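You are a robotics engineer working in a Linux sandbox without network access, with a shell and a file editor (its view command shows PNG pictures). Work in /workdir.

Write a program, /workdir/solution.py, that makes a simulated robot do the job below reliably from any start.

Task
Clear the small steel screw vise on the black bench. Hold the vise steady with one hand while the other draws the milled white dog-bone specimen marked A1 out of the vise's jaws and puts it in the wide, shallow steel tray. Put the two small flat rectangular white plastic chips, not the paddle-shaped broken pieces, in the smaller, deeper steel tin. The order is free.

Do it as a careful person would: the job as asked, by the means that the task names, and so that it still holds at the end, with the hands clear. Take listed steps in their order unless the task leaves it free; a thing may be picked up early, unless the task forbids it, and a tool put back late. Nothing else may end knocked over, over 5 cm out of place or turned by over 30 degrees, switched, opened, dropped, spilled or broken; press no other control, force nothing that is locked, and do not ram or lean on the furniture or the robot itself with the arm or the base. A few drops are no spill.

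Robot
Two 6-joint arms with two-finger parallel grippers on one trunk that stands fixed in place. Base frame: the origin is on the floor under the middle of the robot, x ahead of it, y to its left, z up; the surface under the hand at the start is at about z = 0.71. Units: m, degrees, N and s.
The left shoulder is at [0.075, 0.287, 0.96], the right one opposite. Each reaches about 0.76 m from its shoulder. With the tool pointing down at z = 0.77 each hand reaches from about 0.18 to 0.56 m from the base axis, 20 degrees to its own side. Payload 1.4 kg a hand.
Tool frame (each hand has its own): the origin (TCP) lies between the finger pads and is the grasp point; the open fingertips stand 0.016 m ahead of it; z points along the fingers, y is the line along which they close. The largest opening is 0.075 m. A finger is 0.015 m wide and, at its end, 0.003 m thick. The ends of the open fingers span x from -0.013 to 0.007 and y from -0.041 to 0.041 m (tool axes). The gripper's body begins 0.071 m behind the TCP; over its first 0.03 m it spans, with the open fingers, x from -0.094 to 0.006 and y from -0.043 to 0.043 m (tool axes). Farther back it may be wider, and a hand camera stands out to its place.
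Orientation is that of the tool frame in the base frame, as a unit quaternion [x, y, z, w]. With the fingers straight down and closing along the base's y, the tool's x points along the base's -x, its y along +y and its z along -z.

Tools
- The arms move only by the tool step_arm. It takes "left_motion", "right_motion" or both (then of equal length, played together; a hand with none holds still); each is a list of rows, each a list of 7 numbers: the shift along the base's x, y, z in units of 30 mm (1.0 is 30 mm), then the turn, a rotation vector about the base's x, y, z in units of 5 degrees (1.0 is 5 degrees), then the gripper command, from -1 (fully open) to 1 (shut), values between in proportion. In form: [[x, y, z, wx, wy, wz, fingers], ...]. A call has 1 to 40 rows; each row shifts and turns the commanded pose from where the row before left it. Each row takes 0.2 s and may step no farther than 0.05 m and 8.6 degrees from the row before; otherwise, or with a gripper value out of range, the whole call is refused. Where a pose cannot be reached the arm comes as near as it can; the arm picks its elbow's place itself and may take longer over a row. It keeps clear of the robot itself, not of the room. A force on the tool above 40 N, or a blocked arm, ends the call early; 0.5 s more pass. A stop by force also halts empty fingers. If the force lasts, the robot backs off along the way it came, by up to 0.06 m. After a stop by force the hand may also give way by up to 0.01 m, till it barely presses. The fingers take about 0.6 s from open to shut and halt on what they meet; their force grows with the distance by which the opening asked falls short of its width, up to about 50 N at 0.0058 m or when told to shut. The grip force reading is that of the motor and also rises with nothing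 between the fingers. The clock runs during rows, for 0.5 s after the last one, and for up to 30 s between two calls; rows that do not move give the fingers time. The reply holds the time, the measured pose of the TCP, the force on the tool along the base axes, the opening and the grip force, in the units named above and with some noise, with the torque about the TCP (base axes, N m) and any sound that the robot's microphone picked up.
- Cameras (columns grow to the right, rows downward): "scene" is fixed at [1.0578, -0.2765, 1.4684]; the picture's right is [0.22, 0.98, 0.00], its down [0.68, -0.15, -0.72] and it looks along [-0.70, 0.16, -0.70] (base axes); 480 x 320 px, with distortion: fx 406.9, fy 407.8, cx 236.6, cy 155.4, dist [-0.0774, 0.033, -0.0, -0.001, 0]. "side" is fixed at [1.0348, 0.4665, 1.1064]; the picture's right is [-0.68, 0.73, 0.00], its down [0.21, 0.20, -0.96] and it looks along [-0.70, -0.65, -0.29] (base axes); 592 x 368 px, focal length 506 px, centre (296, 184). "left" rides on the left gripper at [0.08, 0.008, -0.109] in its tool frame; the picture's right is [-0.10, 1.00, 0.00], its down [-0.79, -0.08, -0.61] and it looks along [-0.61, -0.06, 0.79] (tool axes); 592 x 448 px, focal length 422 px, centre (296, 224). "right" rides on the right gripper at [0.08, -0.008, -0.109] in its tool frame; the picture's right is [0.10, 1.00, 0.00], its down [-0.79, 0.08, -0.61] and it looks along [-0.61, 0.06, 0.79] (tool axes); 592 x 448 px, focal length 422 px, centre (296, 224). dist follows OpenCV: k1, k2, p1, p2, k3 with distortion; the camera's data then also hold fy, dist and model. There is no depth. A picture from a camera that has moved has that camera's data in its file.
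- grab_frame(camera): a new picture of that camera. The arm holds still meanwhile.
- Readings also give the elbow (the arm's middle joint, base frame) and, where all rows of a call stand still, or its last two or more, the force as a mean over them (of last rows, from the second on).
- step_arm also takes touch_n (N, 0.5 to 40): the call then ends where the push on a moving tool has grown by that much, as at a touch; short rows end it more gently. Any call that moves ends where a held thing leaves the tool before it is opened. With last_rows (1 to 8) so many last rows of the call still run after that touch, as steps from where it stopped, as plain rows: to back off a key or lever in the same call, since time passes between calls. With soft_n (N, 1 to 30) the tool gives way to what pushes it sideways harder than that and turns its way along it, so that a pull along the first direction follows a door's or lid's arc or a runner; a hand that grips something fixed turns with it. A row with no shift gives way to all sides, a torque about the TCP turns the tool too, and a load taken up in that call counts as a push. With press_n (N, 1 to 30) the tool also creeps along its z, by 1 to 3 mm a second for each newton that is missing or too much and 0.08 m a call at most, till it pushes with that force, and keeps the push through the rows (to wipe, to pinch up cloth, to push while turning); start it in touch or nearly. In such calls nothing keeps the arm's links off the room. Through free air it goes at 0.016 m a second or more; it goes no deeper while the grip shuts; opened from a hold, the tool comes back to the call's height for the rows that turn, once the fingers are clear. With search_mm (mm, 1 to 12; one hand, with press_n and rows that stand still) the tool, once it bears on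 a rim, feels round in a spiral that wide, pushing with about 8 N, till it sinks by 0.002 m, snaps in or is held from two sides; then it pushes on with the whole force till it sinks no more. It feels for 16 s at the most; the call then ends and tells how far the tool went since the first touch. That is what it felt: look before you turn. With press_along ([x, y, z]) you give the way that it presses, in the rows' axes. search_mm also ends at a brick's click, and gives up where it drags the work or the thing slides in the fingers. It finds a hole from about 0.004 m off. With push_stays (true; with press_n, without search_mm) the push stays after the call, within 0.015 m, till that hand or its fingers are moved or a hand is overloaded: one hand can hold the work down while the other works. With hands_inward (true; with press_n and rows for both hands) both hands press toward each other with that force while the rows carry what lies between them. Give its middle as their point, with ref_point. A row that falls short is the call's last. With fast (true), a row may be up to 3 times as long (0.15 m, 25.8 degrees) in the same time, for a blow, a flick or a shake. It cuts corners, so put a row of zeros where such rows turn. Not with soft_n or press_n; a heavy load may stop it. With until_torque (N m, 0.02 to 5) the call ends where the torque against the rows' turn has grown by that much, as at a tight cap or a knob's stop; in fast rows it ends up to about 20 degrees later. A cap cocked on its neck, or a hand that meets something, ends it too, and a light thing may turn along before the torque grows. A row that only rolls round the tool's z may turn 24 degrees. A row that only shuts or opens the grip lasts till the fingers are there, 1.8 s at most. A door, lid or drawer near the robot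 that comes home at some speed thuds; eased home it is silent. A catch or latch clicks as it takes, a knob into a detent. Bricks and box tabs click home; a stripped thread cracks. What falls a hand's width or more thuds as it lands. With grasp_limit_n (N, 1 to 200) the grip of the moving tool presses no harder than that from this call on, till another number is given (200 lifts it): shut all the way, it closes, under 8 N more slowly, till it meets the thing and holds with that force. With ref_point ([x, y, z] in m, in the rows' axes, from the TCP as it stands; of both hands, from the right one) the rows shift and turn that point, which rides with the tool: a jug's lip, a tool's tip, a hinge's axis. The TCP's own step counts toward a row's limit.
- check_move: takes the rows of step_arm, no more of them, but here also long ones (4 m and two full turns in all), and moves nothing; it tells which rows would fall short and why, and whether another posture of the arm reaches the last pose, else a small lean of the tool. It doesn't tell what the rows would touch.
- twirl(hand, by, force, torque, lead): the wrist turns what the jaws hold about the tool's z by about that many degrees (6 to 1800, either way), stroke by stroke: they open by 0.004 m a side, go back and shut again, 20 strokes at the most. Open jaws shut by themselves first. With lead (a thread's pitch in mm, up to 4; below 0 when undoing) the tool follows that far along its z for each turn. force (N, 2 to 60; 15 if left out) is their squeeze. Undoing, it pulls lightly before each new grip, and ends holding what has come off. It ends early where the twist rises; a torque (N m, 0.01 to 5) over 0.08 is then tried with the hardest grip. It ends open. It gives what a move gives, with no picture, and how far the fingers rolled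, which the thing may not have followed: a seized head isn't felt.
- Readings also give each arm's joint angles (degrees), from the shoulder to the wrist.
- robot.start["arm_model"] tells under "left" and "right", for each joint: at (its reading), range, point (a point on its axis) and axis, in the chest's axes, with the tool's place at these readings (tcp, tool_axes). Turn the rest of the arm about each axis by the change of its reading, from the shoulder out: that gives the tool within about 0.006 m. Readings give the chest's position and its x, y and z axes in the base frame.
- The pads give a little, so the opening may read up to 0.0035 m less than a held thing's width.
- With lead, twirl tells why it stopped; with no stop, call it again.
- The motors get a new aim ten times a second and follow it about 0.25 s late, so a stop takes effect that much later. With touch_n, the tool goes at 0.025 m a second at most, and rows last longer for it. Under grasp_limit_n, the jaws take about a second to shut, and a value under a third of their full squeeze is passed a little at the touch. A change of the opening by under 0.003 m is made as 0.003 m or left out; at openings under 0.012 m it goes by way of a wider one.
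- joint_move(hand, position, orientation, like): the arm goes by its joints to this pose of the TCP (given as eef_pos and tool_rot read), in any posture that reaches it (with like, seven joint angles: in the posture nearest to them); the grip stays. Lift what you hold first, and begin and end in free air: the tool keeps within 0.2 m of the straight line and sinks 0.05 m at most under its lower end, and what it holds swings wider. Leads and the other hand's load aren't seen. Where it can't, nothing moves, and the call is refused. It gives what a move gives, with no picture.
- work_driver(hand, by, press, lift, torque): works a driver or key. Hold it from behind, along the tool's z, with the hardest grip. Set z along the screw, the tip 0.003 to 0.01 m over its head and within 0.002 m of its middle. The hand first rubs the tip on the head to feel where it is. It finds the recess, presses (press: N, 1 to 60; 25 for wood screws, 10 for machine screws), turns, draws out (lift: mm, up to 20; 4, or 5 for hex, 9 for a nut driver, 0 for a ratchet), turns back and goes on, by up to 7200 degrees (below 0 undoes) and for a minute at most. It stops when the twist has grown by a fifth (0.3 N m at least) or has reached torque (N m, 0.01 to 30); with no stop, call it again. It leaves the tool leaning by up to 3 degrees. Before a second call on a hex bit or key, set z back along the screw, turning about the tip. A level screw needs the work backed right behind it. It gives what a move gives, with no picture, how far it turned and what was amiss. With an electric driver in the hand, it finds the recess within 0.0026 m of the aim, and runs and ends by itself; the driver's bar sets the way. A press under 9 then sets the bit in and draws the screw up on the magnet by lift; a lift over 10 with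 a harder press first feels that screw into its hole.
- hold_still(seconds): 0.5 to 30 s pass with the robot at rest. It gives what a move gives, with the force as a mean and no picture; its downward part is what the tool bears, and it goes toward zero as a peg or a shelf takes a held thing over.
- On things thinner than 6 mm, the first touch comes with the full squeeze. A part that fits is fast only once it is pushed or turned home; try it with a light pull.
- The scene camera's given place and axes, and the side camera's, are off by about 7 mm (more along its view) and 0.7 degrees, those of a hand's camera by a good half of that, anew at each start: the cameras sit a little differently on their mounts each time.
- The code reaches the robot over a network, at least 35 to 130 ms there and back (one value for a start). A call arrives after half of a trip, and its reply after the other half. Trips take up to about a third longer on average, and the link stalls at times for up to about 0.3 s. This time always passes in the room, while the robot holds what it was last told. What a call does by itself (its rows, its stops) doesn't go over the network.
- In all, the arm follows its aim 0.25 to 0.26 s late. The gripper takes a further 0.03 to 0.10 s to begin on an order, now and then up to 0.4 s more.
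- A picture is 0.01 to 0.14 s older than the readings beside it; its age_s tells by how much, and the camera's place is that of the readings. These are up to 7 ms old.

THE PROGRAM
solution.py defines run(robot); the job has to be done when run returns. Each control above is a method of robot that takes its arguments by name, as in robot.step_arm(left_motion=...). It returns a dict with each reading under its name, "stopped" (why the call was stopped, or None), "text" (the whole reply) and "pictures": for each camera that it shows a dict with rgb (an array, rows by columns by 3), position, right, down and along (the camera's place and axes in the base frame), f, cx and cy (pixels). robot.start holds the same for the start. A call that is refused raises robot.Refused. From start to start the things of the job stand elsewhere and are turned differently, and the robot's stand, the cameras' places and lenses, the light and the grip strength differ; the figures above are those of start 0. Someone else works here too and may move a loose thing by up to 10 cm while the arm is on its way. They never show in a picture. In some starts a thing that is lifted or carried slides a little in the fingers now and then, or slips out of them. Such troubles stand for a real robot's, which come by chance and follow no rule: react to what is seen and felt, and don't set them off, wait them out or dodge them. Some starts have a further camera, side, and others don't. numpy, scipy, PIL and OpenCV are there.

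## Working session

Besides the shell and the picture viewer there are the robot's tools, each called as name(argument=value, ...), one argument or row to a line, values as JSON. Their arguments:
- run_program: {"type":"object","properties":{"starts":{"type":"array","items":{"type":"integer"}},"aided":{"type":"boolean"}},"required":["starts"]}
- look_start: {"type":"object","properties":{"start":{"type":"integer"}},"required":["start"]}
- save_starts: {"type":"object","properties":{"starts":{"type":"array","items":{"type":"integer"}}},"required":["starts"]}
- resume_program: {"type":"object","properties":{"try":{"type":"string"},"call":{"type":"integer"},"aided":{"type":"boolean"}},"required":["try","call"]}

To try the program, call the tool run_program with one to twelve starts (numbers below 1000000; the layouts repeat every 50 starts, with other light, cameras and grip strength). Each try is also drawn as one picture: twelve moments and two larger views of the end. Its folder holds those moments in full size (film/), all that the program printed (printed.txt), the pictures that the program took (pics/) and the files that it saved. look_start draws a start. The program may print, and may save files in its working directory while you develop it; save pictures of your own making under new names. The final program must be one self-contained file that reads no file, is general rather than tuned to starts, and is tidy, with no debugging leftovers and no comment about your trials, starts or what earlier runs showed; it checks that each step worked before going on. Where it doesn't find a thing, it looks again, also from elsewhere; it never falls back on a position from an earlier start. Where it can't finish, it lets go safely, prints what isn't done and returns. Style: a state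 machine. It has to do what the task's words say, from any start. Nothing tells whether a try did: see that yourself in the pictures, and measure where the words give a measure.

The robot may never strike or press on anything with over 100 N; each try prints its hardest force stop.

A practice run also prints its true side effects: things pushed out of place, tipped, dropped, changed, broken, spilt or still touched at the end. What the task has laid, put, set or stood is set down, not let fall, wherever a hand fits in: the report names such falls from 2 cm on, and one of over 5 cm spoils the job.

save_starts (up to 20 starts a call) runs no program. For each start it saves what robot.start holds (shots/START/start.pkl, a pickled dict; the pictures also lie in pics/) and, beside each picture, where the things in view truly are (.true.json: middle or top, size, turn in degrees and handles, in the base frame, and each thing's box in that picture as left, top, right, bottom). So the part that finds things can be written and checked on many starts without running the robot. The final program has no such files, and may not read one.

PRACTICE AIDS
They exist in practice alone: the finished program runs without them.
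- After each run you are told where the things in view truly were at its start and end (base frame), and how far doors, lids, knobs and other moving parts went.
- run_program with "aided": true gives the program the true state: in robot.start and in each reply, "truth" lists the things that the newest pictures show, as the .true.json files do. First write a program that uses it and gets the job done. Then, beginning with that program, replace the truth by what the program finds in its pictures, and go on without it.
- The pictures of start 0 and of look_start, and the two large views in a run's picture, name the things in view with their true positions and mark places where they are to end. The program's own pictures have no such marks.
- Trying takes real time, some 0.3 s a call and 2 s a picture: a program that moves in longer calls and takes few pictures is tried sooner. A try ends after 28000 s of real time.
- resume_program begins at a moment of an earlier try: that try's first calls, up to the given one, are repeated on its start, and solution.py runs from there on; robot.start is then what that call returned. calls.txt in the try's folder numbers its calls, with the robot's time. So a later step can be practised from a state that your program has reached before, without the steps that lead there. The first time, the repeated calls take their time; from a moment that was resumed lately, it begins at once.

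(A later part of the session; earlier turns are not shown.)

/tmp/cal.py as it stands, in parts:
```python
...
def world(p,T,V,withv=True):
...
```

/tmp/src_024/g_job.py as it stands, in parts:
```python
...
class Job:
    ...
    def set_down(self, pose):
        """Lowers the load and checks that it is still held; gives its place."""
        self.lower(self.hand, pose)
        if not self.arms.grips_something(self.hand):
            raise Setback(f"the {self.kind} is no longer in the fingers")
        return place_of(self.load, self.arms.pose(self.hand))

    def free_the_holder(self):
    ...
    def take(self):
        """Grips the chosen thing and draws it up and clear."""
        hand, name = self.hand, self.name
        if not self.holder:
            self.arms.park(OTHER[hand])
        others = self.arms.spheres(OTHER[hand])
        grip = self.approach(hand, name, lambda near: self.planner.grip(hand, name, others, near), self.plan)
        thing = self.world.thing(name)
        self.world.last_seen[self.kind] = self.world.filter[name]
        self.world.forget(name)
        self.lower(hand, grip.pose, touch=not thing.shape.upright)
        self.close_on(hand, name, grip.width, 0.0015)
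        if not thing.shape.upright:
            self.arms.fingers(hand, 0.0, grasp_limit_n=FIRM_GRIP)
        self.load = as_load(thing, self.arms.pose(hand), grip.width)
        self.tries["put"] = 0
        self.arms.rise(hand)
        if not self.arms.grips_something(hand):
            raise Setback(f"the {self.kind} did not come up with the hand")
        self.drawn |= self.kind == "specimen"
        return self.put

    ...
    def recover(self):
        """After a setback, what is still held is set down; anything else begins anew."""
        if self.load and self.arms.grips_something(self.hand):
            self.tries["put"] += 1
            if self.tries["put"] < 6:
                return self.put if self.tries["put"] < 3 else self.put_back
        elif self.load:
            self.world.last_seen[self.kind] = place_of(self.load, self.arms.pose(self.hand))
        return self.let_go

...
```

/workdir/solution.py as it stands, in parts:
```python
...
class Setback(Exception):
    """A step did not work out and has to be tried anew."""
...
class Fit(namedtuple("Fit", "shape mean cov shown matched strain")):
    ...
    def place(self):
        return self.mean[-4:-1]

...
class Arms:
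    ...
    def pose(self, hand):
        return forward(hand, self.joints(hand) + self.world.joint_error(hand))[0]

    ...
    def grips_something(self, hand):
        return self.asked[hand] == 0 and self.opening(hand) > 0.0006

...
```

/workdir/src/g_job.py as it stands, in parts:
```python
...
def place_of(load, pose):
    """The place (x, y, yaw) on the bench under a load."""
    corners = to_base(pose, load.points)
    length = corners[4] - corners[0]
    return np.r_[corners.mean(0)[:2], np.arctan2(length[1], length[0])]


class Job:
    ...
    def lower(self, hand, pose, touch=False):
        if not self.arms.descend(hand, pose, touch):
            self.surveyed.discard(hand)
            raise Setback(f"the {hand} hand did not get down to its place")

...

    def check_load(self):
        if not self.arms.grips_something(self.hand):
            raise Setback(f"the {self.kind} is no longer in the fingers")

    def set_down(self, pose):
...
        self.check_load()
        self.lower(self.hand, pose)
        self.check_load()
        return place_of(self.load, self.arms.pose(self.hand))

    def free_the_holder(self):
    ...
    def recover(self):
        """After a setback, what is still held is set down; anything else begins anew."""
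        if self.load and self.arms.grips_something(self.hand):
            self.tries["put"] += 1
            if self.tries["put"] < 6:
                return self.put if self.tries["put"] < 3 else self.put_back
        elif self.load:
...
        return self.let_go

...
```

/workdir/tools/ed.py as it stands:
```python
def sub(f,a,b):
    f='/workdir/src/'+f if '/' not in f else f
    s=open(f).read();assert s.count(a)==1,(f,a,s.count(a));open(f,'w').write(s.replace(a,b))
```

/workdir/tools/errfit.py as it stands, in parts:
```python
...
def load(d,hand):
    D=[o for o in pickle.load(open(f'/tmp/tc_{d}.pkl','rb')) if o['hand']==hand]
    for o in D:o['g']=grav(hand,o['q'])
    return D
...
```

```bash
cd /workdir && python3 - <<'E'
exec(open('/workdir/tools/ed.py').read())
sub('g_job.py','''        """Lowers the load and checks that it is still held; gives its place."""
        self.lower(self.hand, pose)
        if not self.arms.grips_something(self.hand):
            raise Setback(f"the {self.kind} is no longer in the fingers")
        return place_of(self.load, self.arms.pose(self.hand))
''','''        """Lowers the load to a pose; gives its place."""
        self.check_load()
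        self.lower(self.hand, pose)
        self.check_load()
        return place_of(self.load, self.arms.pose(self.hand))
''')
sub('g_job.py','''    def set_down(self''','''    def check_load(self):
        if not self.arms.grips_something(self.hand):
            raise Setback(f"the {self.kind} is no longer in the fingers")

    def set_down(self''')
sub('g_job.py','''        if not self.arms.grips_something(hand):
            raise Setback(f"the {self.kind} did not come up with the hand")
''','''        self.check_load()
''')
sub('g_job.py','''            self.world.last_seen[self.kind] = place_of(self.load, self.arms.pose(self.hand))
        return self.let_go''','''            way = (self.load.origin, self.arms.pose(self.hand))
            self.world.last_seen[self.kind] = np.mean([place_of(self.load, pose) for pose in way], 0)
        return self.let_go''')
E
sed -n 76,200p src/c_see.py; tools/build.sh; awk 'length>112{print FILENAME": "FNR": "length}' src/*.py; python3 -m pyflakes solution.py 2>&1 | head
```

```text
    def edge_maps(self, camera, height, corner, size, slack):
        """For each direction, how strongly brightness falls that way on a level plane, cell by cell."""
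        to_picture = self.K @ camera.R.T @ np.c_[[CELL, 0, 0], [0, CELL, 0],
                                                 np.r_[corner, BENCH + height] - camera.p]
        flags = cv2.INTER_LINEAR | cv2.WARP_INVERSE_MAP
        plane = cv2.warpPerspective(self.gray, to_picture, size, flags=flags)
        free = cv2.warpPerspective(cv2.erode(self.free, np.ones((5, 5))), to_picture, size, flags=flags)
        coarse = max(1.0, 1.2 * (camera.p[2] - BENCH) / self.f / CELL)
        gx, gy = (cv2.Sobel(plane, cv2.CV_32F, *order) / -8 for order in ((1, 0), (0, 1)))
        fall = np.hypot(gx, gy) + 1e-3
        weight = np.clip(coarse * fall / (plane + 60) / 0.08 - 0.25, 0, 1) * free
        gx, gy = gx / fall, gy / fall
        spread = np.ones((2 * slack + 1,) * 2, np.uint8)
        return [cv2.dilate((np.clip(8 * (gx * x + gy * y) - 6.9, 0, 1) * weight * 100).astype(np.uint8), spread)
                for x, y, _ in heading(np.arange(DIRECTIONS) * 2 * np.pi / DIRECTIONS).tolist()]

    def search(self, camera, shape, count):
        """The places (x, y, yaw) where the picture is most like a shape's level edges."""
        rows, columns = np.nonzero(self.free[::16, ::16])
        rays = np.c_[16 * columns, 16 * rows, np.ones(len(rows))] @ np.linalg.inv(self.K).T @ camera.R.T
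        rays = rays[unit(rays)[:, 2] < -0.25]
        ground = (camera.p + rays * (BENCH - camera.p[2]) / rays[:, 2:])[:, :2]
        low = np.maximum(ground.min(0, initial=9), WORK_AREA[0])
        nx, ny = ((np.minimum(ground.max(0, initial=-9), WORK_AREA[1]) - low) / CELL).astype(int)
        if min(nx, ny) < 10:
            return []
        level = np.flatnonzero(np.abs(shape.along[:, 2]) < 0.1)
        level = level[::len(level) // 70 + 1]
        points = shape.points[level]
        facing = np.arctan2(shape.outward[level, 1], shape.outward[level, 0])
        pad, slack = int(shape.radius / CELL) + 2, 1 if shape.radius < 0.06 else 2
        heights = np.round(points[:, 2] / 0.005).astype(int)
        maps = {h: self.edge_maps(camera, points[heights == h, 2].mean(), low - pad * CELL,
                                  (int(nx + 2 * pad), int(ny + 2 * pad)), slack) for h in set(heights)}
        period = 2 * np.pi if shape.upright else shape.period
        step = min(2.5 * slack * CELL / shape.radius, 10 * DEG)
        best, best_yaw = np.zeros((ny, nx), np.uint16), np.zeros((ny, nx))
        for yaw in np.linspace(0, period, round(period / step), endpoint=False):
            cells = np.round(points @ turn(yaw * UP).T / CELL).astype(int) + pad
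            ways = np.round((facing + yaw) * DIRECTIONS / 2 / np.pi).astype(int) % DIRECTIONS
            total = np.zeros((ny, nx), np.uint16)
            for (i, j, _), h, way in zip(cells, heights, ways):
                total += maps[h][way][j:j + ny, i:i + nx]
            best_yaw[total > best] = yaw
            np.maximum(best, total, out=best)
        score = cv2.GaussianBlur(best.astype(np.float32), (0, 0), 0.7) / 100 / len(level)
        places = []
        while len(places) < count and score.max() > 0.25:
            j, i = np.unravel_index(score.argmax(), score.shape)
            places.append(np.r_[low + CELL * np.array([i, j]), best_yaw[j, i]])
            cv2.circle(score, (int(i), int(j)), 6, 0, -1)
        return places


class Filter:
    """A Gaussian estimate over named groups of unknowns."""

    def __init__(self):
        self.names, self.mean, self.cov = np.zeros(0, object), np.zeros(0), np.zeros((0, 0))

    def index(self, *names):
        return np.concatenate([np.flatnonzero(self.names == name) for name in names])

    def __getitem__(self, name):
        return self.mean[self.index(name)]

    def drop(self, name):
        keep = self.names != name
        self.names, self.mean, self.cov = self.names[keep], self.mean[keep], self.cov[np.ix_(keep, keep)]

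    def reset(self, name, sigma, mean=0.0):
        self.drop(name)
        self.names = np.r_[self.names, np.array([name] * len(sigma), object)]
        self.mean = np.r_[self.mean, mean + np.zeros(len(sigma))]
        self.cov = np.pad(self.cov, (0, len(sigma)))
        self.loosen(name, sigma)

    def loosen(self, name, sigma):
        i = self.index(name)
        self.cov[i, i] += np.square(sigma)

    def accept(self, index, mean, cov):
        """Takes over a new estimate of some unknowns; the others follow by their correlation."""
        old = self.cov[np.ix_(index, index)]
        gain = np.linalg.solve(old, self.cov[index]).T
        self.mean = self.mean + gain @ (mean - self.mean[index])
        self.cov = self.cov + gain @ (cov - old) @ gain.T

    def replace(self, name, by, period, noise):
        """Puts a new sighting in the place of the old one; if the two agree, they are merged."""
        old, new = self.index(name), self.index(by)
        if len(old):
            H = np.eye(len(self.mean))[new] - np.eye(len(self.mean))[old]
            gap = H @ self.mean
            gap[2] = wrap(gap[2], period)
            self.mean[new[2]] = self.mean[old[2]] + gap[2]
            spread = H @ self.cov @ H.T + np.diag(np.square(noise))
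            if gap @ np.linalg.solve(spread, gap) < 20:
                gain = np.linalg.solve(spread, H @ self.cov).T
                self.mean, self.cov = self.mean - gain @ gap, self.cov - gain @ spread @ gain.T
        self.drop(name)
        self.names[self.names == by] = name


src/d_world.py: 350: 115
src/e_plan.py: 281: 116
python3.13: No module named pyflakes
```

```bash
cd /workdir && ls && wc -l src/*.py && awk 'length>112 {print FILENAME": "FNR": "length}' src/*.py
```

```text
dev.txt
pics
runs
shots
solution.py
src
start0
tools
v
  181 src/a_model.py
  107 src/b_shapes.py
  180 src/c_see.py
  360 src/d_world.py
  297 src/e_plan.py
  148 src/f_move.py
  437 src/g_job.py
 1710 total
src/d_world.py: 350: 115
src/e_plan.py: 281: 116
```

```bash
cd /workdir && cat src/a_model.py src/b_shapes.py src/c_see.py
```

```text
"""Clears the screw vise: the specimen goes into the tray, the two chips into the tin.

The things are found by fitting their outlines to the camera pictures. The same fits feed a
Kalman filter that learns how far each arm truly is from its readings. Grips are chosen by
sampling hand poses against an arm model, and a state machine carries them out and checks them.
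Lengths are in metres and angles in radians unless a name or comment says otherwise.
"""
from collections import Counter, namedtuple
from itertools import product

import cv2
import numpy as np
from scipy.spatial.transform import Rotation

BENCH = 0.71
UP = np.array([0.0, 0.0, 1.0])
HANDS = ("left", "right")
SIDE = {"left": 1, "right": -1}
OTHER = {"left": "right", "right": "left"}
DEG = np.pi / 180

Pose = namedtuple("Pose", "p R")


class Setback(Exception):
    """A step did not work out and has to be tried anew."""


def unit(v):
    return v / np.maximum(np.linalg.norm(v, axis=-1, keepdims=True), 1e-9)


def dot(a, b):
    return (a * b).sum(-1)


def turn(vector):
    """Rotation matrix (or matrices) of a rotation vector."""
    return Rotation.from_rotvec(vector).as_matrix()


def turn_between(start, end):
    """Rotation vector that takes one orientation to another."""
    return Rotation.from_matrix(end @ np.swapaxes(start, -1, -2)).as_rotvec()


def heading(angle):
    return np.stack([np.cos(angle), np.sin(angle), 0 * angle], -1)


def wrap(angle, period=2 * np.pi):
    return (angle + period / 2) % period - period / 2


def shifted(pose, shift):
    return Pose(pose.p + shift, pose.R)


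def pick(poses, index):
    return Pose(poses.p[index], poses.R[index])


def to_base(pose, points):
    """Points given in the frame of a pose (or of many poses), in the base frame."""
    return points @ np.swapaxes(pose.R, -1, -2) + pose.p[..., None, :]


def seen_from(frame, pose):
    """A pose given in the frame of another."""
    back = np.swapaxes(frame.R, -1, -2)
    return Pose((back @ (pose.p - frame.p)[..., None])[..., 0], back @ pose.R)


def carried(pose, start, end):
    """Where a pose goes when it rides with a frame from start to end."""
    inner = seen_from(start, pose)
    return Pose(end.p + inner.p @ end.R.T, end.R @ inner.R)


# ---------------------------------------------------------------------------------- the robot

UPPER_ARM, FOREARM, WRIST_LINK = 0.264, np.hypot(0.245, 0.06), 0.074
FOREARM_BEND = np.arctan2(0.06, 0.245)
SHOULDER_OFFSET = 0.02
WRIST_TO_TCP = np.array([0.044, 0.0, 0.1663])
JOINT_LOW = np.array([-140, -80, 14, -85, 6, -113]) * DEG
JOINT_HIGH = np.array([165, 112, 168, 85, 174, 113]) * DEG
FINGERTIP = 0.016
WIDEST = 0.075
CAMERA_PLACE = {hand: np.array([0.08, 0.008 * side, -0.109]) for hand, side in SIDE.items()}
CAMERA_AIM = unit(np.array([-0.385, 0.0, 0.923]))

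# Spheres (x, y, z, radius in the tool frame) that cover one shut finger, and the rest of a hand.
FINGER = np.array([(x, r, z, r) for z, r, row in (
    (0.014, 0.002, (0.004, -0.004)), (0.007, 0.003, (0.003, -0.004, -0.011)),
    (-0.002, 0.0045, (0.002, -0.009, -0.019)), (-0.014, 0.0065, (0.0, -0.015, -0.029)),
    (-0.028, 0.009, (-0.002, -0.022, -0.042)), (-0.046, 0.012, (-0.005, -0.03, -0.052)),
    (-0.054, 0.012, (-0.08,))) for x in row])
PALM = np.array([(x, y, -0.068, 0.014) for x in (-0.008, -0.032, -0.056, -0.08)
                 for y in (-0.029, 0.0, 0.029)])
HOUSING = np.array([(-0.082, 0, -0.095, 0.017), (0.087, 0, -0.118, 0.021)]
                   + [(-0.044, 0, z, 0.031) for z in (-0.095, -0.12, -0.145, -0.17, -0.19)]
                   + [(x, 0, -0.118, 0.007) for x in (0.0, 0.02, 0.04, 0.06)])
FINGERS = np.vstack([FINGER, FINGER * [1, -1, 1, 1]])
FINGER_COUNT = len(FINGERS)
ABOVE_PADS = np.flatnonzero(FINGERS[:, 2] < -0.01)


def shoulder(hand):
    return np.array([0.06, 0.3 * SIDE[hand], 0.96])


def forward(hand, q):
    """Tool pose at joint angles q, with the elbow, the two wrist points and the wrist's axis."""
    side = SIDE[hand]
    swing, lift, bend, pitch, yaw, roll = np.moveaxis(q, -1, 0)[..., None]
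    out = heading(-side * swing[..., 0])
    across = np.cross(UP, out)

    def in_plane(angle):
        return out * np.sin(angle) + UP * np.cos(angle)

    elbow = shoulder(hand) + SHOULDER_OFFSET * out + UPPER_ARM * in_plane(lift)
    first = elbow + FOREARM * in_plane(lift + bend - FOREARM_BEND)
    link = in_plane(lift + bend + pitch)
    second = first + WRIST_LINK * link
    axis = np.cross(link, across)
    z = link * np.sin(yaw) - side * across * np.cos(yaw)
    y = np.cross(axis, z) * np.cos(roll) - side * axis * np.sin(roll)
    R = np.stack([np.cross(y, z), y, z], -1)
    return Pose(second + R @ WRIST_TO_TCP, R), (elbow, first, second, axis)


def inverse(hand, pose):
    """Joint angles for a tool pose, and how much reach is to spare (below 0: not reachable)."""
    side = SIDE[hand]
    wrist = pose.p - pose.R @ WRIST_TO_TCP - shoulder(hand)
    swing = np.arctan2(wrist[..., 1], wrist[..., 0])
    out = heading(swing)
    across = np.cross(UP, out)
    x, y, z = np.moveaxis(pose.R, -1, 0)
    link = unit(z - across * dot(z, across)[..., None])
    axis = np.cross(link, across)
    first = wrist - SHOULDER_OFFSET * out - WRIST_LINK * link
    span = np.linalg.norm(first, axis=-1)

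    def corner(a, b, opposite):
        return np.arccos(np.clip((a * a + b * b - opposite ** 2) / (2 * a * b), -1, 1))

    lift = np.arctan2(dot(first, out), first[..., 2]) - corner(UPPER_ARM, span, FOREARM)
    bend = np.pi - corner(UPPER_ARM, FOREARM, span) + FOREARM_BEND
    pitch = wrap(np.arctan2(dot(link, out), link[..., 2]) - lift - bend)
    yaw = np.pi / 2 + side * np.arcsin(np.clip(dot(z, across), -1, 1))
    roll = -side * np.arctan2(dot(y, axis), -dot(x, axis))
    q = np.stack([-side * swing, lift, bend, pitch, yaw, roll], -1)
    slack = np.minimum(q - JOINT_LOW, JOINT_HIGH - q)[..., [0, 1, 3, 4, 5]].min(-1)
    return q, np.minimum(UPPER_ARM + FOREARM - span, 0.2 * slack)


def finger_centres(pose, opening):
    spread = np.sign(FINGERS[:, 1:2]) * [0, 0.5, 0] * np.asarray(opening)[..., None, None]
    return to_base(pose, FINGERS[:, :3] + spread)


def arm_spheres(hand, pose, opening):
    """Centres and radii of the spheres that cover fingers, hand and forearm, in that order."""
    body = np.vstack([PALM, HOUSING])
    elbow, first, second, axis = forward(hand, inverse(hand, pose)[0])[1]
    links = [second + 0.062 * axis, 0.6 * first + 0.4 * second + 0.05 * axis]
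    links += [first + (elbow - first) * share for share in np.linspace(0, 1, 6)]
    centres = [finger_centres(pose, opening), to_base(pose, body[:, :3]), np.stack(links, -2)]
    return np.concatenate(centres, -2), np.r_[FINGERS[:, 3], body[:, 3], 0.036, 0.035, [0.043] * 6]


def tool_turn(yaw, tilt, lean):
    """Fingers down and closing along y, turned by yaw, with the closing line raised by lean and
    the fingers swung about it by tilt, away from the hand's camera."""
    angles = np.stack([yaw, lean, -tilt], -1)
    return Rotation.from_euler("ZXY", angles).as_matrix() @ np.diag([-1.0, 1.0, -1.0])


# --------------------------------------------------------------------------------- the things
# Shapes are written in millimetres, in the thing's own frame, with the origin on the bench.

def rectangle(x0, x1, y0, y1, z):
    return np.array([(x0, y0, z), (x1, y0, z), (x1, y1, z), (x0, y1, z)], float)


def rounded(length, width, radius, z, middle=(0, 0)):
    corners = []
    for quarter, (sx, sy) in enumerate([(1, 1), (-1, 1), (-1, -1), (1, -1)]):
        centre = [middle[0] + sx * (length / 2 - radius), middle[1] + sy * (width / 2 - radius), z]
        corners += list(centre + radius * heading(np.pi / 2 * (quarter + np.linspace(0, 1, 5))))
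    return np.array(corners)


def sides(corners, leave_out=()):
    """The sides of a level, anticlockwise outline as (start, end, outward)."""
    return [(a, b, unit(np.cross(b - a, UP)))
            for i, (a, b) in enumerate(zip(corners, np.roll(corners, -1, 0)))
            if i not in leave_out and np.linalg.norm(b - a) > 1]


class Shape:
    """Samples along the outline of a thing's bright faces, and boxes that cover its body."""

    def __init__(self, outline, boxes, spacing, period=np.pi, upright=False, margins=0):
        samples = []
        for number, (start, end, outward) in enumerate(outline):
            count = max(1, round(np.linalg.norm(end - start) / spacing))
            for share in 0.5 + 0.9 * ((np.arange(count) + 0.5) / count - 0.5):
                samples.append([*(start + share * (end - start)) / 1000, *unit(end - start),
                                *outward, number])
        self.points, self.along, self.outward, side = np.split(np.array(samples), [3, 6, 9], 1)
        self.side = side[:, 0].astype(int)
        bounds = np.array(boxes, float).reshape(-1, 3, 2) / 1000
        self.box_middle, self.box_half = bounds.mean(2), np.diff(bounds)[..., 0] / 2
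        self.radius = np.linalg.norm(self.points[:, :2], axis=1).max()
        self.period, self.upright, self.margins = period, upright, np.array(margins) / 1000


def container(length, width, radius, height, spacing):
    x, y = length / 2, width / 2
    walls = [(-x, x, y - 7, y), (-x, x, -y, 7 - y), (x - 7, x, -y, y), (-x, 7 - x, -y, y)]
    return Shape(sides(rounded(length, width, radius, height)),
                 [(*wall, 0, height) for wall in walls], spacing)


def dog_bone(middle_height=None):
    """The specimen lying flat or, with the height of its middle given, standing on edge."""
    half = [(10, 2.2), (14.5, 3.1), (19, 5.6), (22.5, 10), (50, 10)]
    half = [(-x, y) for x, y in half[::-1]] + half
    corners = np.array([(x, -y, 0) for x, y in half] + [(-x, y, 0) for x, y in half], float)
    if middle_height is None:
        return Shape(sides(corners + 3 * UP), [(-50, 50, -10, 10, 0, 3)], 3.5)
    outline = []
    for start, end, (x, y, _) in sides(corners):
        # Seen from +y, the upper outline is that of the far face and the lower that of the near.
        ends = [np.array([a, -np.sign(y), middle_height + b]) for a, b, _ in (start, end)]
        outline.append((*ends, np.array([x, -y, y])))
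    return Shape(outline, [(-50, 50, -1, 1, middle_height - 10, middle_height + 10)], 3.5,
                 upright=True)


VISE = Shape(
    sides(rectangle(-8.8, 37, -53.8, 54.7, 14.7))                    # base plate
    + sides(rectangle(-6.7, 8.6, -16.8, 22.7, 42.7), [1])            # block
    + sides(rectangle(9, 36.9, -8.6, 1.5, 42.7), [3])                # fixed jaw
    + sides(rectangle(9, 36.9, 5.6, 24.7, 42.7), [3])                # moving jaw
    + sides(rectangle(7.2, 36.9, 46.2, 54.8, 44.7))                  # screw bracket
    + sides(rounded(24.8, 24.8, 12.4, 43.6, (21.2, -30))),           # post
    [(-8.8, 37, -54, 54.7, 0, 14.7), (-6.7, 9, -17, 23, 14, 42.7), (9, 37, -9, 24.7, 14, 42.7),
     (7.2, 37, 46.2, 54.8, 14, 44.7), (-37, -7, -10.5, 15.5, 17, 43), (10, 32.5, -41, -19, 14, 43.6),
     (18, 26, 24, 64, 26, 34), (16, 28, 64, 72, 24, 36), (11, 33, 72, 88, 19, 41)],
    4, period=2 * np.pi, margins=[0] * 8 + [3])                      # a touch would turn the knob
TRAY = container(200, 129, 12.7, 35, 6)
TIN = container(119.5, 89.5, 10.7, 50, 4.5)
CHIP = Shape(sides(rectangle(-15, 15, -9, 9, 4)), [(-15, 15, -9, 9, 0, 4)], 3)
CHIP_FACE = np.array([(x, y, 4) for x in range(-12, 13, 2) for y in range(-6, 7, 2)]) / 1000
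STANDING, CLAMPED, LYING = dog_bone(10.8), dog_bone(30), dog_bone()
SHAPES = {"tin": [TIN], "tray": [TRAY], "vise": [VISE], "specimen": [STANDING, LYING, CLAMPED],
          "chip": [CHIP]}


def on_bench(place):
    """The pose of a thing whose place is (x, y, yaw)."""
    return Pose(place[..., :3] * [1, 1, 0] + BENCH * UP, turn(place[..., 2:3] * UP))


class Thing(namedtuple("Thing", "shape pose")):
    def local(self, points):
        return (points - self.pose.p) @ self.pose.R

    def distance(self, points):
        """Signed distance of points from the thing's body and its margins."""
        gap = np.abs(self.local(points)[..., None, :] - self.shape.box_middle) - self.shape.box_half
        gap = np.linalg.norm(np.maximum(gap, 0), axis=-1) + np.minimum(gap.max(-1), 0)
        return (gap - self.shape.margins).min(-1)

    def hides(self, points, eye):
        """Which points the thing hides from an eye (or from each of many)."""
        start = self.local(points)[:, None] - self.shape.box_middle
        way = unit(self.local(eye)[..., None, :] - self.local(points))[..., None, :] + 1e-9
        a, b = (self.shape.box_half - start) / way, (-self.shape.box_half - start) / way
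        enter, leave = np.minimum(a, b).max(-1), np.maximum(a, b).min(-1)
        return (leave > np.maximum(enter + 0.001, 0.006)).any(-1)


# ------------------------------------------------------------------------------------- seeing

WORK_AREA = np.array([[0.26, -0.60], [0.88, 0.56]])
GRID_STEP = 0.006
GRID = np.stack(np.broadcast_arrays(np.arange(*WORK_AREA[:, 0], GRID_STEP)[:, None],
                                    np.arange(*WORK_AREA[:, 1], GRID_STEP), BENCH), -1)
CELL = 0.0015
DIRECTIONS = 24


class View:
    """One picture, with the camera's given pose and the arms' readings at the time."""

    def __init__(self, name, picture, joints, openings):
        self.name, self.joints, self.openings = name, joints, openings
        self.given = Pose(np.array(picture["position"], float), np.array(
            [picture["right"], picture["down"], picture["along"]], float).T)
        self.f = picture["f"]
        self.K = np.array([[self.f, 0, picture["cx"]],
                           [0, picture.get("fy") or self.f, picture["cy"]], [0, 0, 1.0]])
        gray = np.asarray(picture["rgb"], np.float32).mean(2)
        self.gray = cv2.GaussianBlur(gray, (0, 0), 0.6)
        if picture.get("dist") is not None:
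            lens = cv2.initUndistortRectifyMap(self.K, np.array(picture["dist"], float), None,
                                               self.K, gray.shape[::-1], cv2.CV_32FC1)
            self.gray = cv2.remap(self.gray, *lens, cv2.INTER_LINEAR, borderMode=cv2.BORDER_REPLICATE)
        self.free = np.zeros(gray.shape, np.uint8)
        self.free[2:-2, 2:-2] = 1

    def project(self, camera, points):
        rays = (points - camera.p[..., None, :]) @ camera.R @ self.K.T
        return rays[..., :2] / np.maximum(rays[..., 2:], 1e-3)

    def cover(self, camera, centres, radii):
        """Marks what lies behind a convex cluster of spheres as hidden."""
        depth = (centres - camera.p) @ camera.R[:, 2]
        ahead = depth > radii + 0.01
        if ahead.any():
            ring = heading(np.arange(10) * np.pi / 5) @ camera.R.T
            rim = centres[ahead, None] + (radii[ahead, None, None] + 0.0015) * ring
            pixels = np.clip(self.project(camera, rim.reshape(-1, 3)), -5000, 5000)
            cv2.fillConvexPoly(self.free, cv2.convexHull(pixels.astype(np.int32)), 0)

    def shows(self, pixels):
        limit = np.array(self.free.shape[::-1]) - 1
        column, row = np.clip(np.round(pixels), 0, limit).astype(int).T
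        return self.free[row, column] > 0

    def brightness(self, pixels):
        return cv2.remap(self.gray, pixels[None].astype(np.float32), None, cv2.INTER_LINEAR,
                         borderMode=cv2.BORDER_REPLICATE)[0]

    def outline(self, camera, points, along, outward):
        """Pixels of outline samples, and the outline's outward normals in the picture."""
        pixels = self.project(camera, points)
        normals = unit(self.project(camera, points + 1e-3 * along) - pixels)[:, ::-1] * [1, -1]
        away = dot(self.project(camera, points + 1e-3 * outward) - pixels, normals)
        return pixels, normals * np.where(away < 0, -1, 1)[:, None]

    def edges(self, pixels, normals, reach):
        """Offset (px) of the nearest clear fall in brightness along each normal, and if there is one."""
        steps = np.arange(-reach - 1, reach + 1.01, 0.5)
        profile = 0
        for aside in (-1, 0, 1):
            at = (pixels + aside * normals[:, ::-1] * [1, -1])[:, None] + steps[:, None] * normals[:, None]
            profile = profile + cv2.remap(self.gray, at.astype(np.float32), None, cv2.INTER_LINEAR,
                                          borderMode=cv2.BORDER_REPLICATE) / 3
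        fall = profile[:, :-2] - profile[:, 2:]
        before, here, after = fall[:, :-2], fall[:, 1:-1], fall[:, 2:]
        contrast = here / (profile[:, 2:-2] + 60) * (here >= before) * (here >= after)
        steps = steps[2:-2]
        best = (np.minimum(contrast, 0.15) * np.exp(-0.7 * (steps / reach) ** 2)).argmax(1)
        a, b, c, strength = (v[np.arange(len(best)), best] for v in (before, here, after, contrast))
        fine = np.clip(0.5 * (a - c) / np.minimum(a - 2 * b + c, -1e-3), -0.5, 0.5)
        return steps[best] + 0.5 * fine, strength > 0.04

    def edge_maps(self, camera, height, corner, size, slack):
        """For each direction, how strongly brightness falls that way on a level plane, cell by cell."""
        to_picture = self.K @ camera.R.T @ np.c_[[CELL, 0, 0], [0, CELL, 0],
                                                 np.r_[corner, BENCH + height] - camera.p]
        flags = cv2.INTER_LINEAR | cv2.WARP_INVERSE_MAP
        plane = cv2.warpPerspective(self.gray, to_picture, size, flags=flags)
        free = cv2.warpPerspective(cv2.erode(self.free, np.ones((5, 5))), to_picture, size, flags=flags)
        coarse = max(1.0, 1.2 * (camera.p[2] - BENCH) / self.f / CELL)
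        gx, gy = (cv2.Sobel(plane, cv2.CV_32F, *order) / -8 for order in ((1, 0), (0, 1)))
        fall = np.hypot(gx, gy) + 1e-3
        weight = np.clip(coarse * fall / (plane + 60) / 0.08 - 0.25, 0, 1) * free
        gx, gy = gx / fall, gy / fall
        spread = np.ones((2 * slack + 1,) * 2, np.uint8)
        return [cv2.dilate((np.clip(8 * (gx * x + gy * y) - 6.9, 0, 1) * weight * 100).astype(np.uint8), spread)
                for x, y, _ in heading(np.arange(DIRECTIONS) * 2 * np.pi / DIRECTIONS).tolist()]

    def search(self, camera, shape, count):
        """The places (x, y, yaw) where the picture is most like a shape's level edges."""
        rows, columns = np.nonzero(self.free[::16, ::16])
        rays = np.c_[16 * columns, 16 * rows, np.ones(len(rows))] @ np.linalg.inv(self.K).T @ camera.R.T
        rays = rays[unit(rays)[:, 2] < -0.25]
        ground = (camera.p + rays * (BENCH - camera.p[2]) / rays[:, 2:])[:, :2]
        low = np.maximum(ground.min(0, initial=9), WORK_AREA[0])
        nx, ny = ((np.minimum(ground.max(0, initial=-9), WORK_AREA[1]) - low) / CELL).astype(int)
        if min(nx, ny) < 10:
            return []
        level = np.flatnonzero(np.abs(shape.along[:, 2]) < 0.1)
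        level = level[::len(level) // 70 + 1]
        points = shape.points[level]
        facing = np.arctan2(shape.outward[level, 1], shape.outward[level, 0])
        pad, slack = int(shape.radius / CELL) + 2, 1 if shape.radius < 0.06 else 2
        heights = np.round(points[:, 2] / 0.005).astype(int)
        maps = {h: self.edge_maps(camera, points[heights == h, 2].mean(), low - pad * CELL,
                                  (int(nx + 2 * pad), int(ny + 2 * pad)), slack) for h in set(heights)}
        period = 2 * np.pi if shape.upright else shape.period
        step = min(2.5 * slack * CELL / shape.radius, 10 * DEG)
        best, best_yaw = np.zeros((ny, nx), np.uint16), np.zeros((ny, nx))
        for yaw in np.linspace(0, period, round(period / step), endpoint=False):
            cells = np.round(points @ turn(yaw * UP).T / CELL).astype(int) + pad
            ways = np.round((facing + yaw) * DIRECTIONS / 2 / np.pi).astype(int) % DIRECTIONS
            total = np.zeros((ny, nx), np.uint16)
            for (i, j, _), h, way in zip(cells, heights, ways):
                total += maps[h][way][j:j + ny, i:i + nx]
            best_yaw[total > best] = yaw
            np.maximum(best, total, out=best)
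        score = cv2.GaussianBlur(best.astype(np.float32), (0, 0), 0.7) / 100 / len(level)
        places = []
        while len(places) < count and score.max() > 0.25:
            j, i = np.unravel_index(score.argmax(), score.shape)
            places.append(np.r_[low + CELL * np.array([i, j]), best_yaw[j, i]])
            cv2.circle(score, (int(i), int(j)), 6, 0, -1)
        return places


class Filter:
    """A Gaussian estimate over named groups of unknowns."""

    def __init__(self):
        self.names, self.mean, self.cov = np.zeros(0, object), np.zeros(0), np.zeros((0, 0))

    def index(self, *names):
        return np.concatenate([np.flatnonzero(self.names == name) for name in names])

    def __getitem__(self, name):
        return self.mean[self.index(name)]

    def drop(self, name):
        keep = self.names != name
        self.names, self.mean, self.cov = self.names[keep], self.mean[keep], self.cov[np.ix_(keep, keep)]

    def reset(self, name, sigma, mean=0.0):
        self.drop(name)
        self.names = np.r_[self.names, np.array([name] * len(sigma), object)]
        self.mean = np.r_[self.mean, mean + np.zeros(len(sigma))]
        self.cov = np.pad(self.cov, (0, len(sigma)))
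        self.loosen(name, sigma)

    def loosen(self, name, sigma):
        i = self.index(name)
        self.cov[i, i] += np.square(sigma)

    def accept(self, index, mean, cov):
        """Takes over a new estimate of some unknowns; the others follow by their correlation."""
        old = self.cov[np.ix_(index, index)]
        gain = np.linalg.solve(old, self.cov[index]).T
        self.mean = self.mean + gain @ (mean - self.mean[index])
        self.cov = self.cov + gain @ (cov - old) @ gain.T

    def replace(self, name, by, period, noise):
        """Puts a new sighting in the place of the old one; if the two agree, they are merged."""
        old, new = self.index(name), self.index(by)
        if len(old):
            H = np.eye(len(self.mean))[new] - np.eye(len(self.mean))[old]
            gap = H @ self.mean
            gap[2] = wrap(gap[2], period)
            self.mean[new[2]] = self.mean[old[2]] + gap[2]
            spread = H @ self.cov @ H.T + np.diag(np.square(noise))
            if gap @ np.linalg.solve(spread, gap) < 20:
                gain = np.linalg.solve(spread, H @ self.cov).T
                self.mean, self.cov = self.mean - gain @ gap, self.cov - gain @ spread @ gain.T
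        self.drop(name)
        self.names[self.names == by] = name
```

```bash
cd /workdir && cat src/d_world.py
```

```text
JOINT_SIGMA = np.array([1.5, 1.5, 1.5, 3.5, 3.5, 4.5]) * DEG
MOUNT_SIGMA = np.array([0.0023, 0.0023, 0.005] + [0.3 * DEG] * 3)
STAND_SIGMA = np.array([0.005, 0.005, 0.01] + [0.55 * DEG] * 3)
WOBBLE_SIGMA = np.array([0.0015] * 3 + [0.3 * DEG] * 3)
STEEP = 0.6
BESIDE = np.vstack([np.zeros(3), 0.007 * heading(np.arange(6) * np.pi / 3)])


class Fit(namedtuple("Fit", "shape mean cov shown matched strain")):
    """An outline laid on a picture: the estimate, its samples' fate, and how far it strained the prior."""

    @property
    def place(self):
        return self.mean[-4:-1]

    @property
    def score(self):
        return self.matched.sum() / self.shown.sum()


def kind_of(name):
    return name.split()[0]


def finger_outline(opening):
    """The two fingers' outline against a light ground, in the tool's frame."""
    inner = np.array([(6, -0.4, 16), (-5.5, -0.4, 16), (-18, -0.4, 2.5), (-36.5, -0.4, -25)])
    outer = np.array([(6, 1.1, 15), (6, 6.2, -13), (6, 11, -25)])
    one = Shape([(a, b, [0, into, 0]) for line, into in ((inner, 1), (outer, -1))
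                 for a, b in zip(line, line[1:])], [], 3)
    parts = (one.points + [0, opening / 2, 0], one.along, one.outward)
    return [np.vstack([part, part * [1, -1, 1]]) for part in parts]


def nudged(pose, twist):
    """A pose shifted and turned along its own axes."""
    return Pose(pose.p + (pose.R @ twist[..., :3, None])[..., 0], pose.R @ turn(twist[..., 3:]))


def adjust(view, camera, outline, prior, prior_cov, reaches):
    """Fits unknowns so that outline samples fall on the picture's edges.

    camera(values) is the camera's pose in the outline's frame. The last unknown is how far (px)
    bright edges bloom outward. Returns the estimate, its covariance and which samples matched.
    """
    mean, stiffness = prior, np.linalg.inv(prior_cov)
    probes = np.vstack([np.zeros(len(mean)), 1e-5 * np.eye(len(mean))])
    for reach in reaches:
        cameras = camera(mean + probes)
        pixels, normals = view.outline(pick(cameras, 0), *outline)
        offset, found = view.edges(pixels, normals, reach)
        J = dot(view.project(cameras, outline[0])[1:] - pixels, normals).T / 1e-5
        J[:, -1] = 1
        offset, change = offset - mean[-1], np.zeros(len(mean))
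        for scale in np.maximum(reach * np.array([1.0, 0.5, 0.35]), 0.7):
            weight = found / (1 + ((offset - J @ change) / scale) ** 2) ** 2
            weight = weight / (0.7 * scale) ** 2 * min(1.0, 40 / len(offset))
            cov = np.linalg.inv(stiffness + J.T * weight @ J)
            change = cov @ (J.T @ (weight * offset) + stiffness @ (prior - mean))
        mean = mean + change
    return mean, cov, found & (np.abs(offset - J @ change) < 0.45 * reach)


class World:
    """What the pictures have told about the things, the cameras' mounts and the joints' errors."""

    def __init__(self, cameras):
        self.filter = Filter()
        self.shapes = {}
        self.chip_count = 0
        self.last_seen = {}
        self.anchored = set()
        self.bare = np.zeros(GRID.shape[:2], np.uint8)
        for name in cameras:
            self.filter.reset(name, MOUNT_SIGMA if name in HANDS else STAND_SIGMA)
        for hand in HANDS:
            self.doubt(hand)

    def joint_error(self, hand):
        return self.filter[hand + " joints"]

    def doubt(self, hand):
        """Gives up what was learnt about an arm's joints."""
        self.filter.reset(hand + " joints", JOINT_SIGMA)
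        self.anchored.discard(hand)

    def thing(self, name):
        if name not in self.shapes:
            raise Setback(f"the {kind_of(name)} is no longer where it was")
        return Thing(self.shapes[name], on_bench(self.filter[name]))

    def things(self, *but):
        return [self.thing(name) for name in self.shapes if name not in but]

    def fixtures(self, *but):
        """The things that are tall enough to hide others."""
        return self.things("specimen", *self.known("chip"), *but)

    def gap(self, thing, name):
        """How far a known thing's outline is from another thing."""
        shape, pose = self.thing(name)
        return thing.distance(to_base(pose, shape.points)).min()

    def known(self, kind):
        return [name for name in self.shapes if kind_of(name) == kind]

    def forget(self, name):
        self.shapes.pop(name, None)
        self.filter.drop(name)

    def unknowns(self, view):
        """Where the filter keeps what a view's camera pose depends on."""
        more = ("wobble", view.name + " joints") if view.name in HANDS else ()
        return self.filter.index(view.name, *more)

    def camera(self, view, values=None):
        if values is None:
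            values = self.filter.mean[self.unknowns(view)]
        pose = view.given
        if view.name in HANDS:
            joints = view.joints[view.name]
            read = forward(view.name, joints)[0]
            true = nudged(forward(view.name, joints + values[..., 12:18])[0], values[..., 6:12])
            pose = Pose(true.p + true.R @ ((pose.p - read.p) @ read.R), true.R @ read.R.T @ pose.R)
        return nudged(pose, values[..., :6])

    def begin(self, view):
        """Prepares for a new picture: fresh wobble, and the arms are masked out."""
        self.filter.reset("wobble", WOBBLE_SIGMA)
        if view.name in HANDS:
            self.filter.loosen(view.name + " joints", 0.05 * JOINT_SIGMA)
        camera = self.camera(view)
        for hand in HANDS:
            pose = forward(hand, view.joints[hand] + self.joint_error(hand))[0]
            centres, radii = arm_spheres(hand, pose, view.openings[hand])
            ends = np.cumsum([len(FINGER), len(FINGER), len(PALM), len(HOUSING), 3])
            parts = np.split(np.arange(len(radii)), ends)
            for part in parts[:3] if hand == view.name else parts:
                view.cover(camera, centres[part], radii[part])

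    def prior(self, index, sigma, mean):
        """The estimate of some unknowns, followed by further, independent ones."""
        cov = np.diag(np.r_[np.zeros(len(index)), np.square(sigma)])
        cov[:len(index), :len(index)] = self.filter.cov[np.ix_(index, index)]
        return np.r_[self.filter.mean[index], mean], cov

    def unhidden(self, view, points, things):
        camera = self.camera(view)
        shown = view.shows(view.project(camera, points))
        for thing in things:
            shown &= ~thing.hides(points, camera.p)
        return shown

    def visible(self, view, thing, name):
        """A thing's outline as it faces the camera, and which of its samples nothing hides."""
        shape, camera = thing.shape, self.camera(view)
        facing = [1, -1 if shape.upright and thing.local(camera.p)[1] < 0 else 1, 1]
        outline = [part * facing for part in (shape.points, shape.along, shape.outward)]
        if shape is CHIP:
            # A wall that faces the camera may be bright or dark, so its middle stands for it.
            outline[0] -= np.outer(shape.outward @ thing.local(camera.p) > 0, 0.002 * UP)
        points = to_base(thing.pose, outline[0])
        return outline, self.unhidden(view, points, [thing] * (shape is VISE) + self.fixtures(name))

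    def fit(self, view, name, shape, place):
        """Fits a shape's outline near a place, together with the camera's pose."""
        thing, index = Thing(shape, on_bench(place)), self.unknowns(view)
        outline, shown = self.visible(view, thing, name)
        if shown.mean() < 0.3:
            return None
        scale = view.f / np.linalg.norm(thing.pose.p - self.camera(view).p) / 1000
        bloom = max(0.4, scale * (shape is CHIP))
        prior, prior_cov = self.prior(index, [0.03, 0.03, 0.3, bloom], np.r_[place, 0.3])
        reaches = np.maximum(scale * np.array([5, 3.5, 2.5, 1.5, 1.2]) * max(1, shape.radius / 0.06), 2)
        reaches = np.r_[reaches, max(2, 1.2 * scale)]

        def camera(values):
            return seen_from(on_bench(values[..., -4:-1]), self.camera(view, values))

        mean, cov, hits = adjust(view, camera, [part[shown] for part in outline], prior, prior_cov, reaches)
        matched = np.zeros(len(shown), bool)
        matched[shown] = hits
        strain = (mean - prior) @ np.linalg.solve(prior_cov, mean - prior)
        return Fit(shape, mean, cov, shown, matched, strain)

    def keep(self, view, name, fit):
        """Takes a fit into the estimate."""
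        self.filter.reset("sighting", [0.03, 0.03, 0.3], fit.place)
        index = np.r_[self.unknowns(view), self.filter.index("sighting")]
        self.filter.accept(index, fit.mean[:-1], fit.cov[:-1, :-1])
        self.filter.replace(name, "sighting", fit.shape.period, [0.001, 0.001, 0.0006 / fit.shape.radius])
        self.shapes[name] = fit.shape
        self.last_seen[kind_of(name)] = fit.place

    def calibrate(self, view):
        """Finds how a hand's camera sits on its mount from the outline of the fingers."""
        mount = seen_from(forward(view.name, view.joints[view.name])[0], view.given)
        index = self.filter.index(view.name)
        prior, prior_cov = self.prior(index, [0.2], [0.0])
        outline = finger_outline(view.openings[view.name])
        fits = [adjust(view, lambda values: nudged(mount, values[..., :6]), outline, prior, prior_cov,
                       np.r_[first, 10, 7, 5, 3, 3]) for first in ([30, 20, 14], [20, 14], [])]
        mean, cov, matched = max(fits, key=lambda fit: fit[2].sum())
        if matched.reshape(2, -1).mean(1).min() < 0.6:
            return False
        self.filter.accept(index, mean[:6], cov[:6, :6] + 0.01 * prior_cov[:6, :6])
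        return True

    def brightness(self, view, fit, points):
        """The picture's brightness at points of a fitted thing's frame."""
        return view.brightness(view.project(self.camera(view, fit.mean), to_base(on_bench(fit.place), points)))

    def has_neck(self, view, fit):
        """Whether a narrow, bright neck leads on from a rectangle's end, as on a broken piece."""
        white = np.median(self.brightness(view, fit, CHIP_FACE))
        for end in (-1, 1):
            points = np.array([(end * x, y, 2) for x in (22, 26, 30) for y in (-8, -3, -1.5, 0, 1.5, 3, 8)])
            bright = (self.brightness(view, fit, points / 1000) > 0.6 * white).reshape(3, -1)
            if bright[:, 1:-1].any(1).all() and bright[:, [0, -1]].mean() < 0.4:
                return True
        return False

    def is_chip(self, view, fit):
        """A chip is a blank, bright rectangle of the right size with dark bench along every side."""
        eye, pose = self.camera(view, fit.mean).p, on_bench(fit.place)
        shown = self.unhidden(view, to_base(pose, CHIP_FACE), self.fixtures())
        if shown.mean() < 0.7 or not self.unhidden(view, to_base(pose, CHIP_FACE * [2.5, 1.5, 1]), []).all():
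            return False
        face = self.brightness(view, fit, CHIP_FACE[shown])
        facing = CHIP.outward @ pose.R.T @ (eye - pose.p) > 0
        around = CHIP.points + 0.003 * CHIP.outward - 0.004 * facing[:, None] * UP
        dark = self.brightness(view, fit, around) < 0.6 * np.median(face)
        shown = self.unhidden(view, to_base(pose, around), self.fixtures())
        bloom = fit.mean[-1] * np.linalg.norm(eye - pose.p) / view.f
        return (all(dark[CHIP.side == side].mean() > 0.3 and (dark | ~shown)[CHIP.side == side].mean() > 0.7
                    for side in range(4))
                and dark.mean() > 0.6 and dark[shown].mean() > 0.88
                and np.percentile(face, 3) > 0.6 * np.median(face) and -0.0007 < bloom < 0.0012)

    def is_specimen(self, view, fit):
        """Both tabs and an unbroken neck must show; a standing one must be seen from the side."""
        thing = Thing(fit.shape, on_bench(fit.place))
        part = np.digitize(fit.shape.points[:, 0], [-0.0225, 0.0225])
        if min(fit.matched[part == i].mean() for i in range(3)) < (0.3 if fit.shape.upright else 0.45):
            return False
        if fit.shape is CLAMPED and not ("vise" in self.shapes and self.thing("vise").distance(
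                to_base(thing.pose, CLAMPED.points)).min() < 0.002):
            return False
        if fit.shape.upright:
            return abs(unit(thing.local(self.camera(view).p))[1]) > 0.25
        neck = self.brightness(view, fit, np.linspace([-0.024, 0, 0.003], [0.024, 0, 0.003], 25))
        return neck.min() > 0.6 * np.median(neck)

    def convinces(self, view, name, fit, expected):
        """Whether a fit is the thing. Less is asked where the thing was expected."""
        if fit is None or fit.strain > 20 or fit.shape is CHIP and self.has_neck(view, fit):
            return False
        least = 0.58 if fit.shape.upright else 0.75 if fit.shape in (CHIP, LYING) else 0.85
        if expected:
            return fit.score > least - 0.1 and fit.matched.sum() > 15
        if view.name not in HANDS:
            return fit.score > 0.68 and fit.shown.mean() > 0.6
        if fit.score < least or fit.shown.mean() < (0.7 if fit.shape is CHIP else 0.6):
            return False
        if unit(self.camera(view).p - on_bench(fit.place).p)[2] < STEEP - 0.05:
            return False
        if name in self.shapes and np.linalg.norm((self.filter[name] - fit.place)[:2]) > 0.15:
            return False
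        if name == "specimen":
            return self.is_specimen(view, fit)
        if any(np.linalg.norm(self.filter[other][:2] - fit.place[:2]) < room
               for other, room in (("tray", 0.08), ("tin", 0.045), ("vise", 0.02))
               if other != name and other in self.shapes):
            return False
        return fit.shape is not CHIP or self.is_chip(view, fit)

    def follow(self, view, name):
        """Looks for a known thing where it is expected, then just beside that place."""
        place, fits = self.filter[name], []
        for shift in BESIDE:
            fit = self.fit(view, name, self.shapes[name], place + shift)
            if self.convinces(view, name, fit, True) and np.linalg.norm((fit.place - place)[:2]) < 0.012:
                fits.append(fit)
                if fit.score > 0.95:
                    break
        if fits:
            self.keep(view, name, max(fits, key=lambda fit: fit.score - 0.01 * fit.strain))
        return bool(fits)

    def shows(self, view, kind, place):
        """Whether a picture shows a kind of thing at about a place, be that in a container."""
        fits = (self.fit(view, kind, shape, place + shift) for shift in BESIDE for shape in SHAPES[kind])
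        return any(self.convinces(view, kind, fit, True) for fit in fits)

    def discover(self, view, kind):
        """Searches the whole picture for a kind of thing; gives the convincing fits, best first."""
        count = 10 if kind in ("chip", "specimen") else 3
        fits = [self.fit(view, kind, shape, place) for shape in SHAPES[kind]
                for place in view.search(self.camera(view), shape, count)]
        return sorted((fit for fit in fits if self.convinces(view, kind, fit, False)),
                      key=lambda fit: 0.01 * fit.strain - fit.matched.mean())

    def leads(self, view, kind):
        """Where a fixed camera's picture suggests that a thing may be."""
        self.begin(view)
        return [fit.place for fit in self.discover(view, kind)[:2]]

    def in_plain_view(self, view, name):
        thing, eye = self.thing(name), self.camera(view).p
        sight = thing.local(eye)
        return (np.linalg.norm(sight) < 0.42 and unit(sight)[2] > STEEP
                and not (thing.shape.upright and abs(unit(sight)[1]) < 0.25)
                and self.visible(view, thing, name)[1].mean() > (0.7 if name == "vise" else 0.85))

    def note_bare(self, view):
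        """Notes where a picture shows the dark bench with nothing on it."""
        camera, points = self.camera(view), GRID.reshape(-1, 3)
        pixels = view.project(camera, points)
        shown = view.shows(pixels) & (unit(camera.p - points)[:, 2] > 0.6)
        dark = view.brightness(pixels) < 0.55 * np.percentile(view.gray, 99.5)
        self.bare.flat[shown] = dark[shown]

    def room(self, points):
        """How far the bench is known to be bare all round points."""
        room = cv2.distanceTransform(np.pad(self.bare, 1), cv2.DIST_L2, 5) * GRID_STEP
        cells = np.round((points[..., :2] - WORK_AREA[0]) / GRID_STEP).astype(int) + 1
        return room[tuple(np.moveaxis(np.clip(cells, 0, np.array(room.shape) - 1), -1, 0))]

    def observe(self, view, kinds):
        """Updates the things of some kinds from a hand's picture; gives the names of those it shows."""
        self.begin(view)
        seen = set()
        for name in [kind for kind in ("vise", "tray", "tin", "specimen") if kind in kinds]:
            if name in self.shapes and self.follow(view, name):
                seen.add(name)
            else:
                for fit in self.discover(view, name)[:1]:
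                    self.keep(view, name, fit)
                    seen.add(name)
            # Only the vise's outline is rich enough to be trusted while an arm's errors are unknown.
            if not seen and view.name not in self.anchored:
                return seen
            self.anchored.add(view.name)
        for name in [name for name in self.shapes if name not in seen and kind_of(name) in kinds]:
            if self.follow(view, name):
                seen.add(name)
            elif self.in_plain_view(view, name):
                self.forget(name)
        for place in [fit.place for fit in self.discover(view, "chip")]:
            near = [name for name in self.known("chip") if np.linalg.norm((self.filter[name] - place)[:2]) < 0.017]
            self.chip_count += not near
            name = (near + [f"chip {self.chip_count}"])[0]
            fit = self.fit(view, name, CHIP, place)
            if fit and name not in seen:
                self.keep(view, name, fit)
                seen.add(name)
        self.note_bare(view)
        return seen
```

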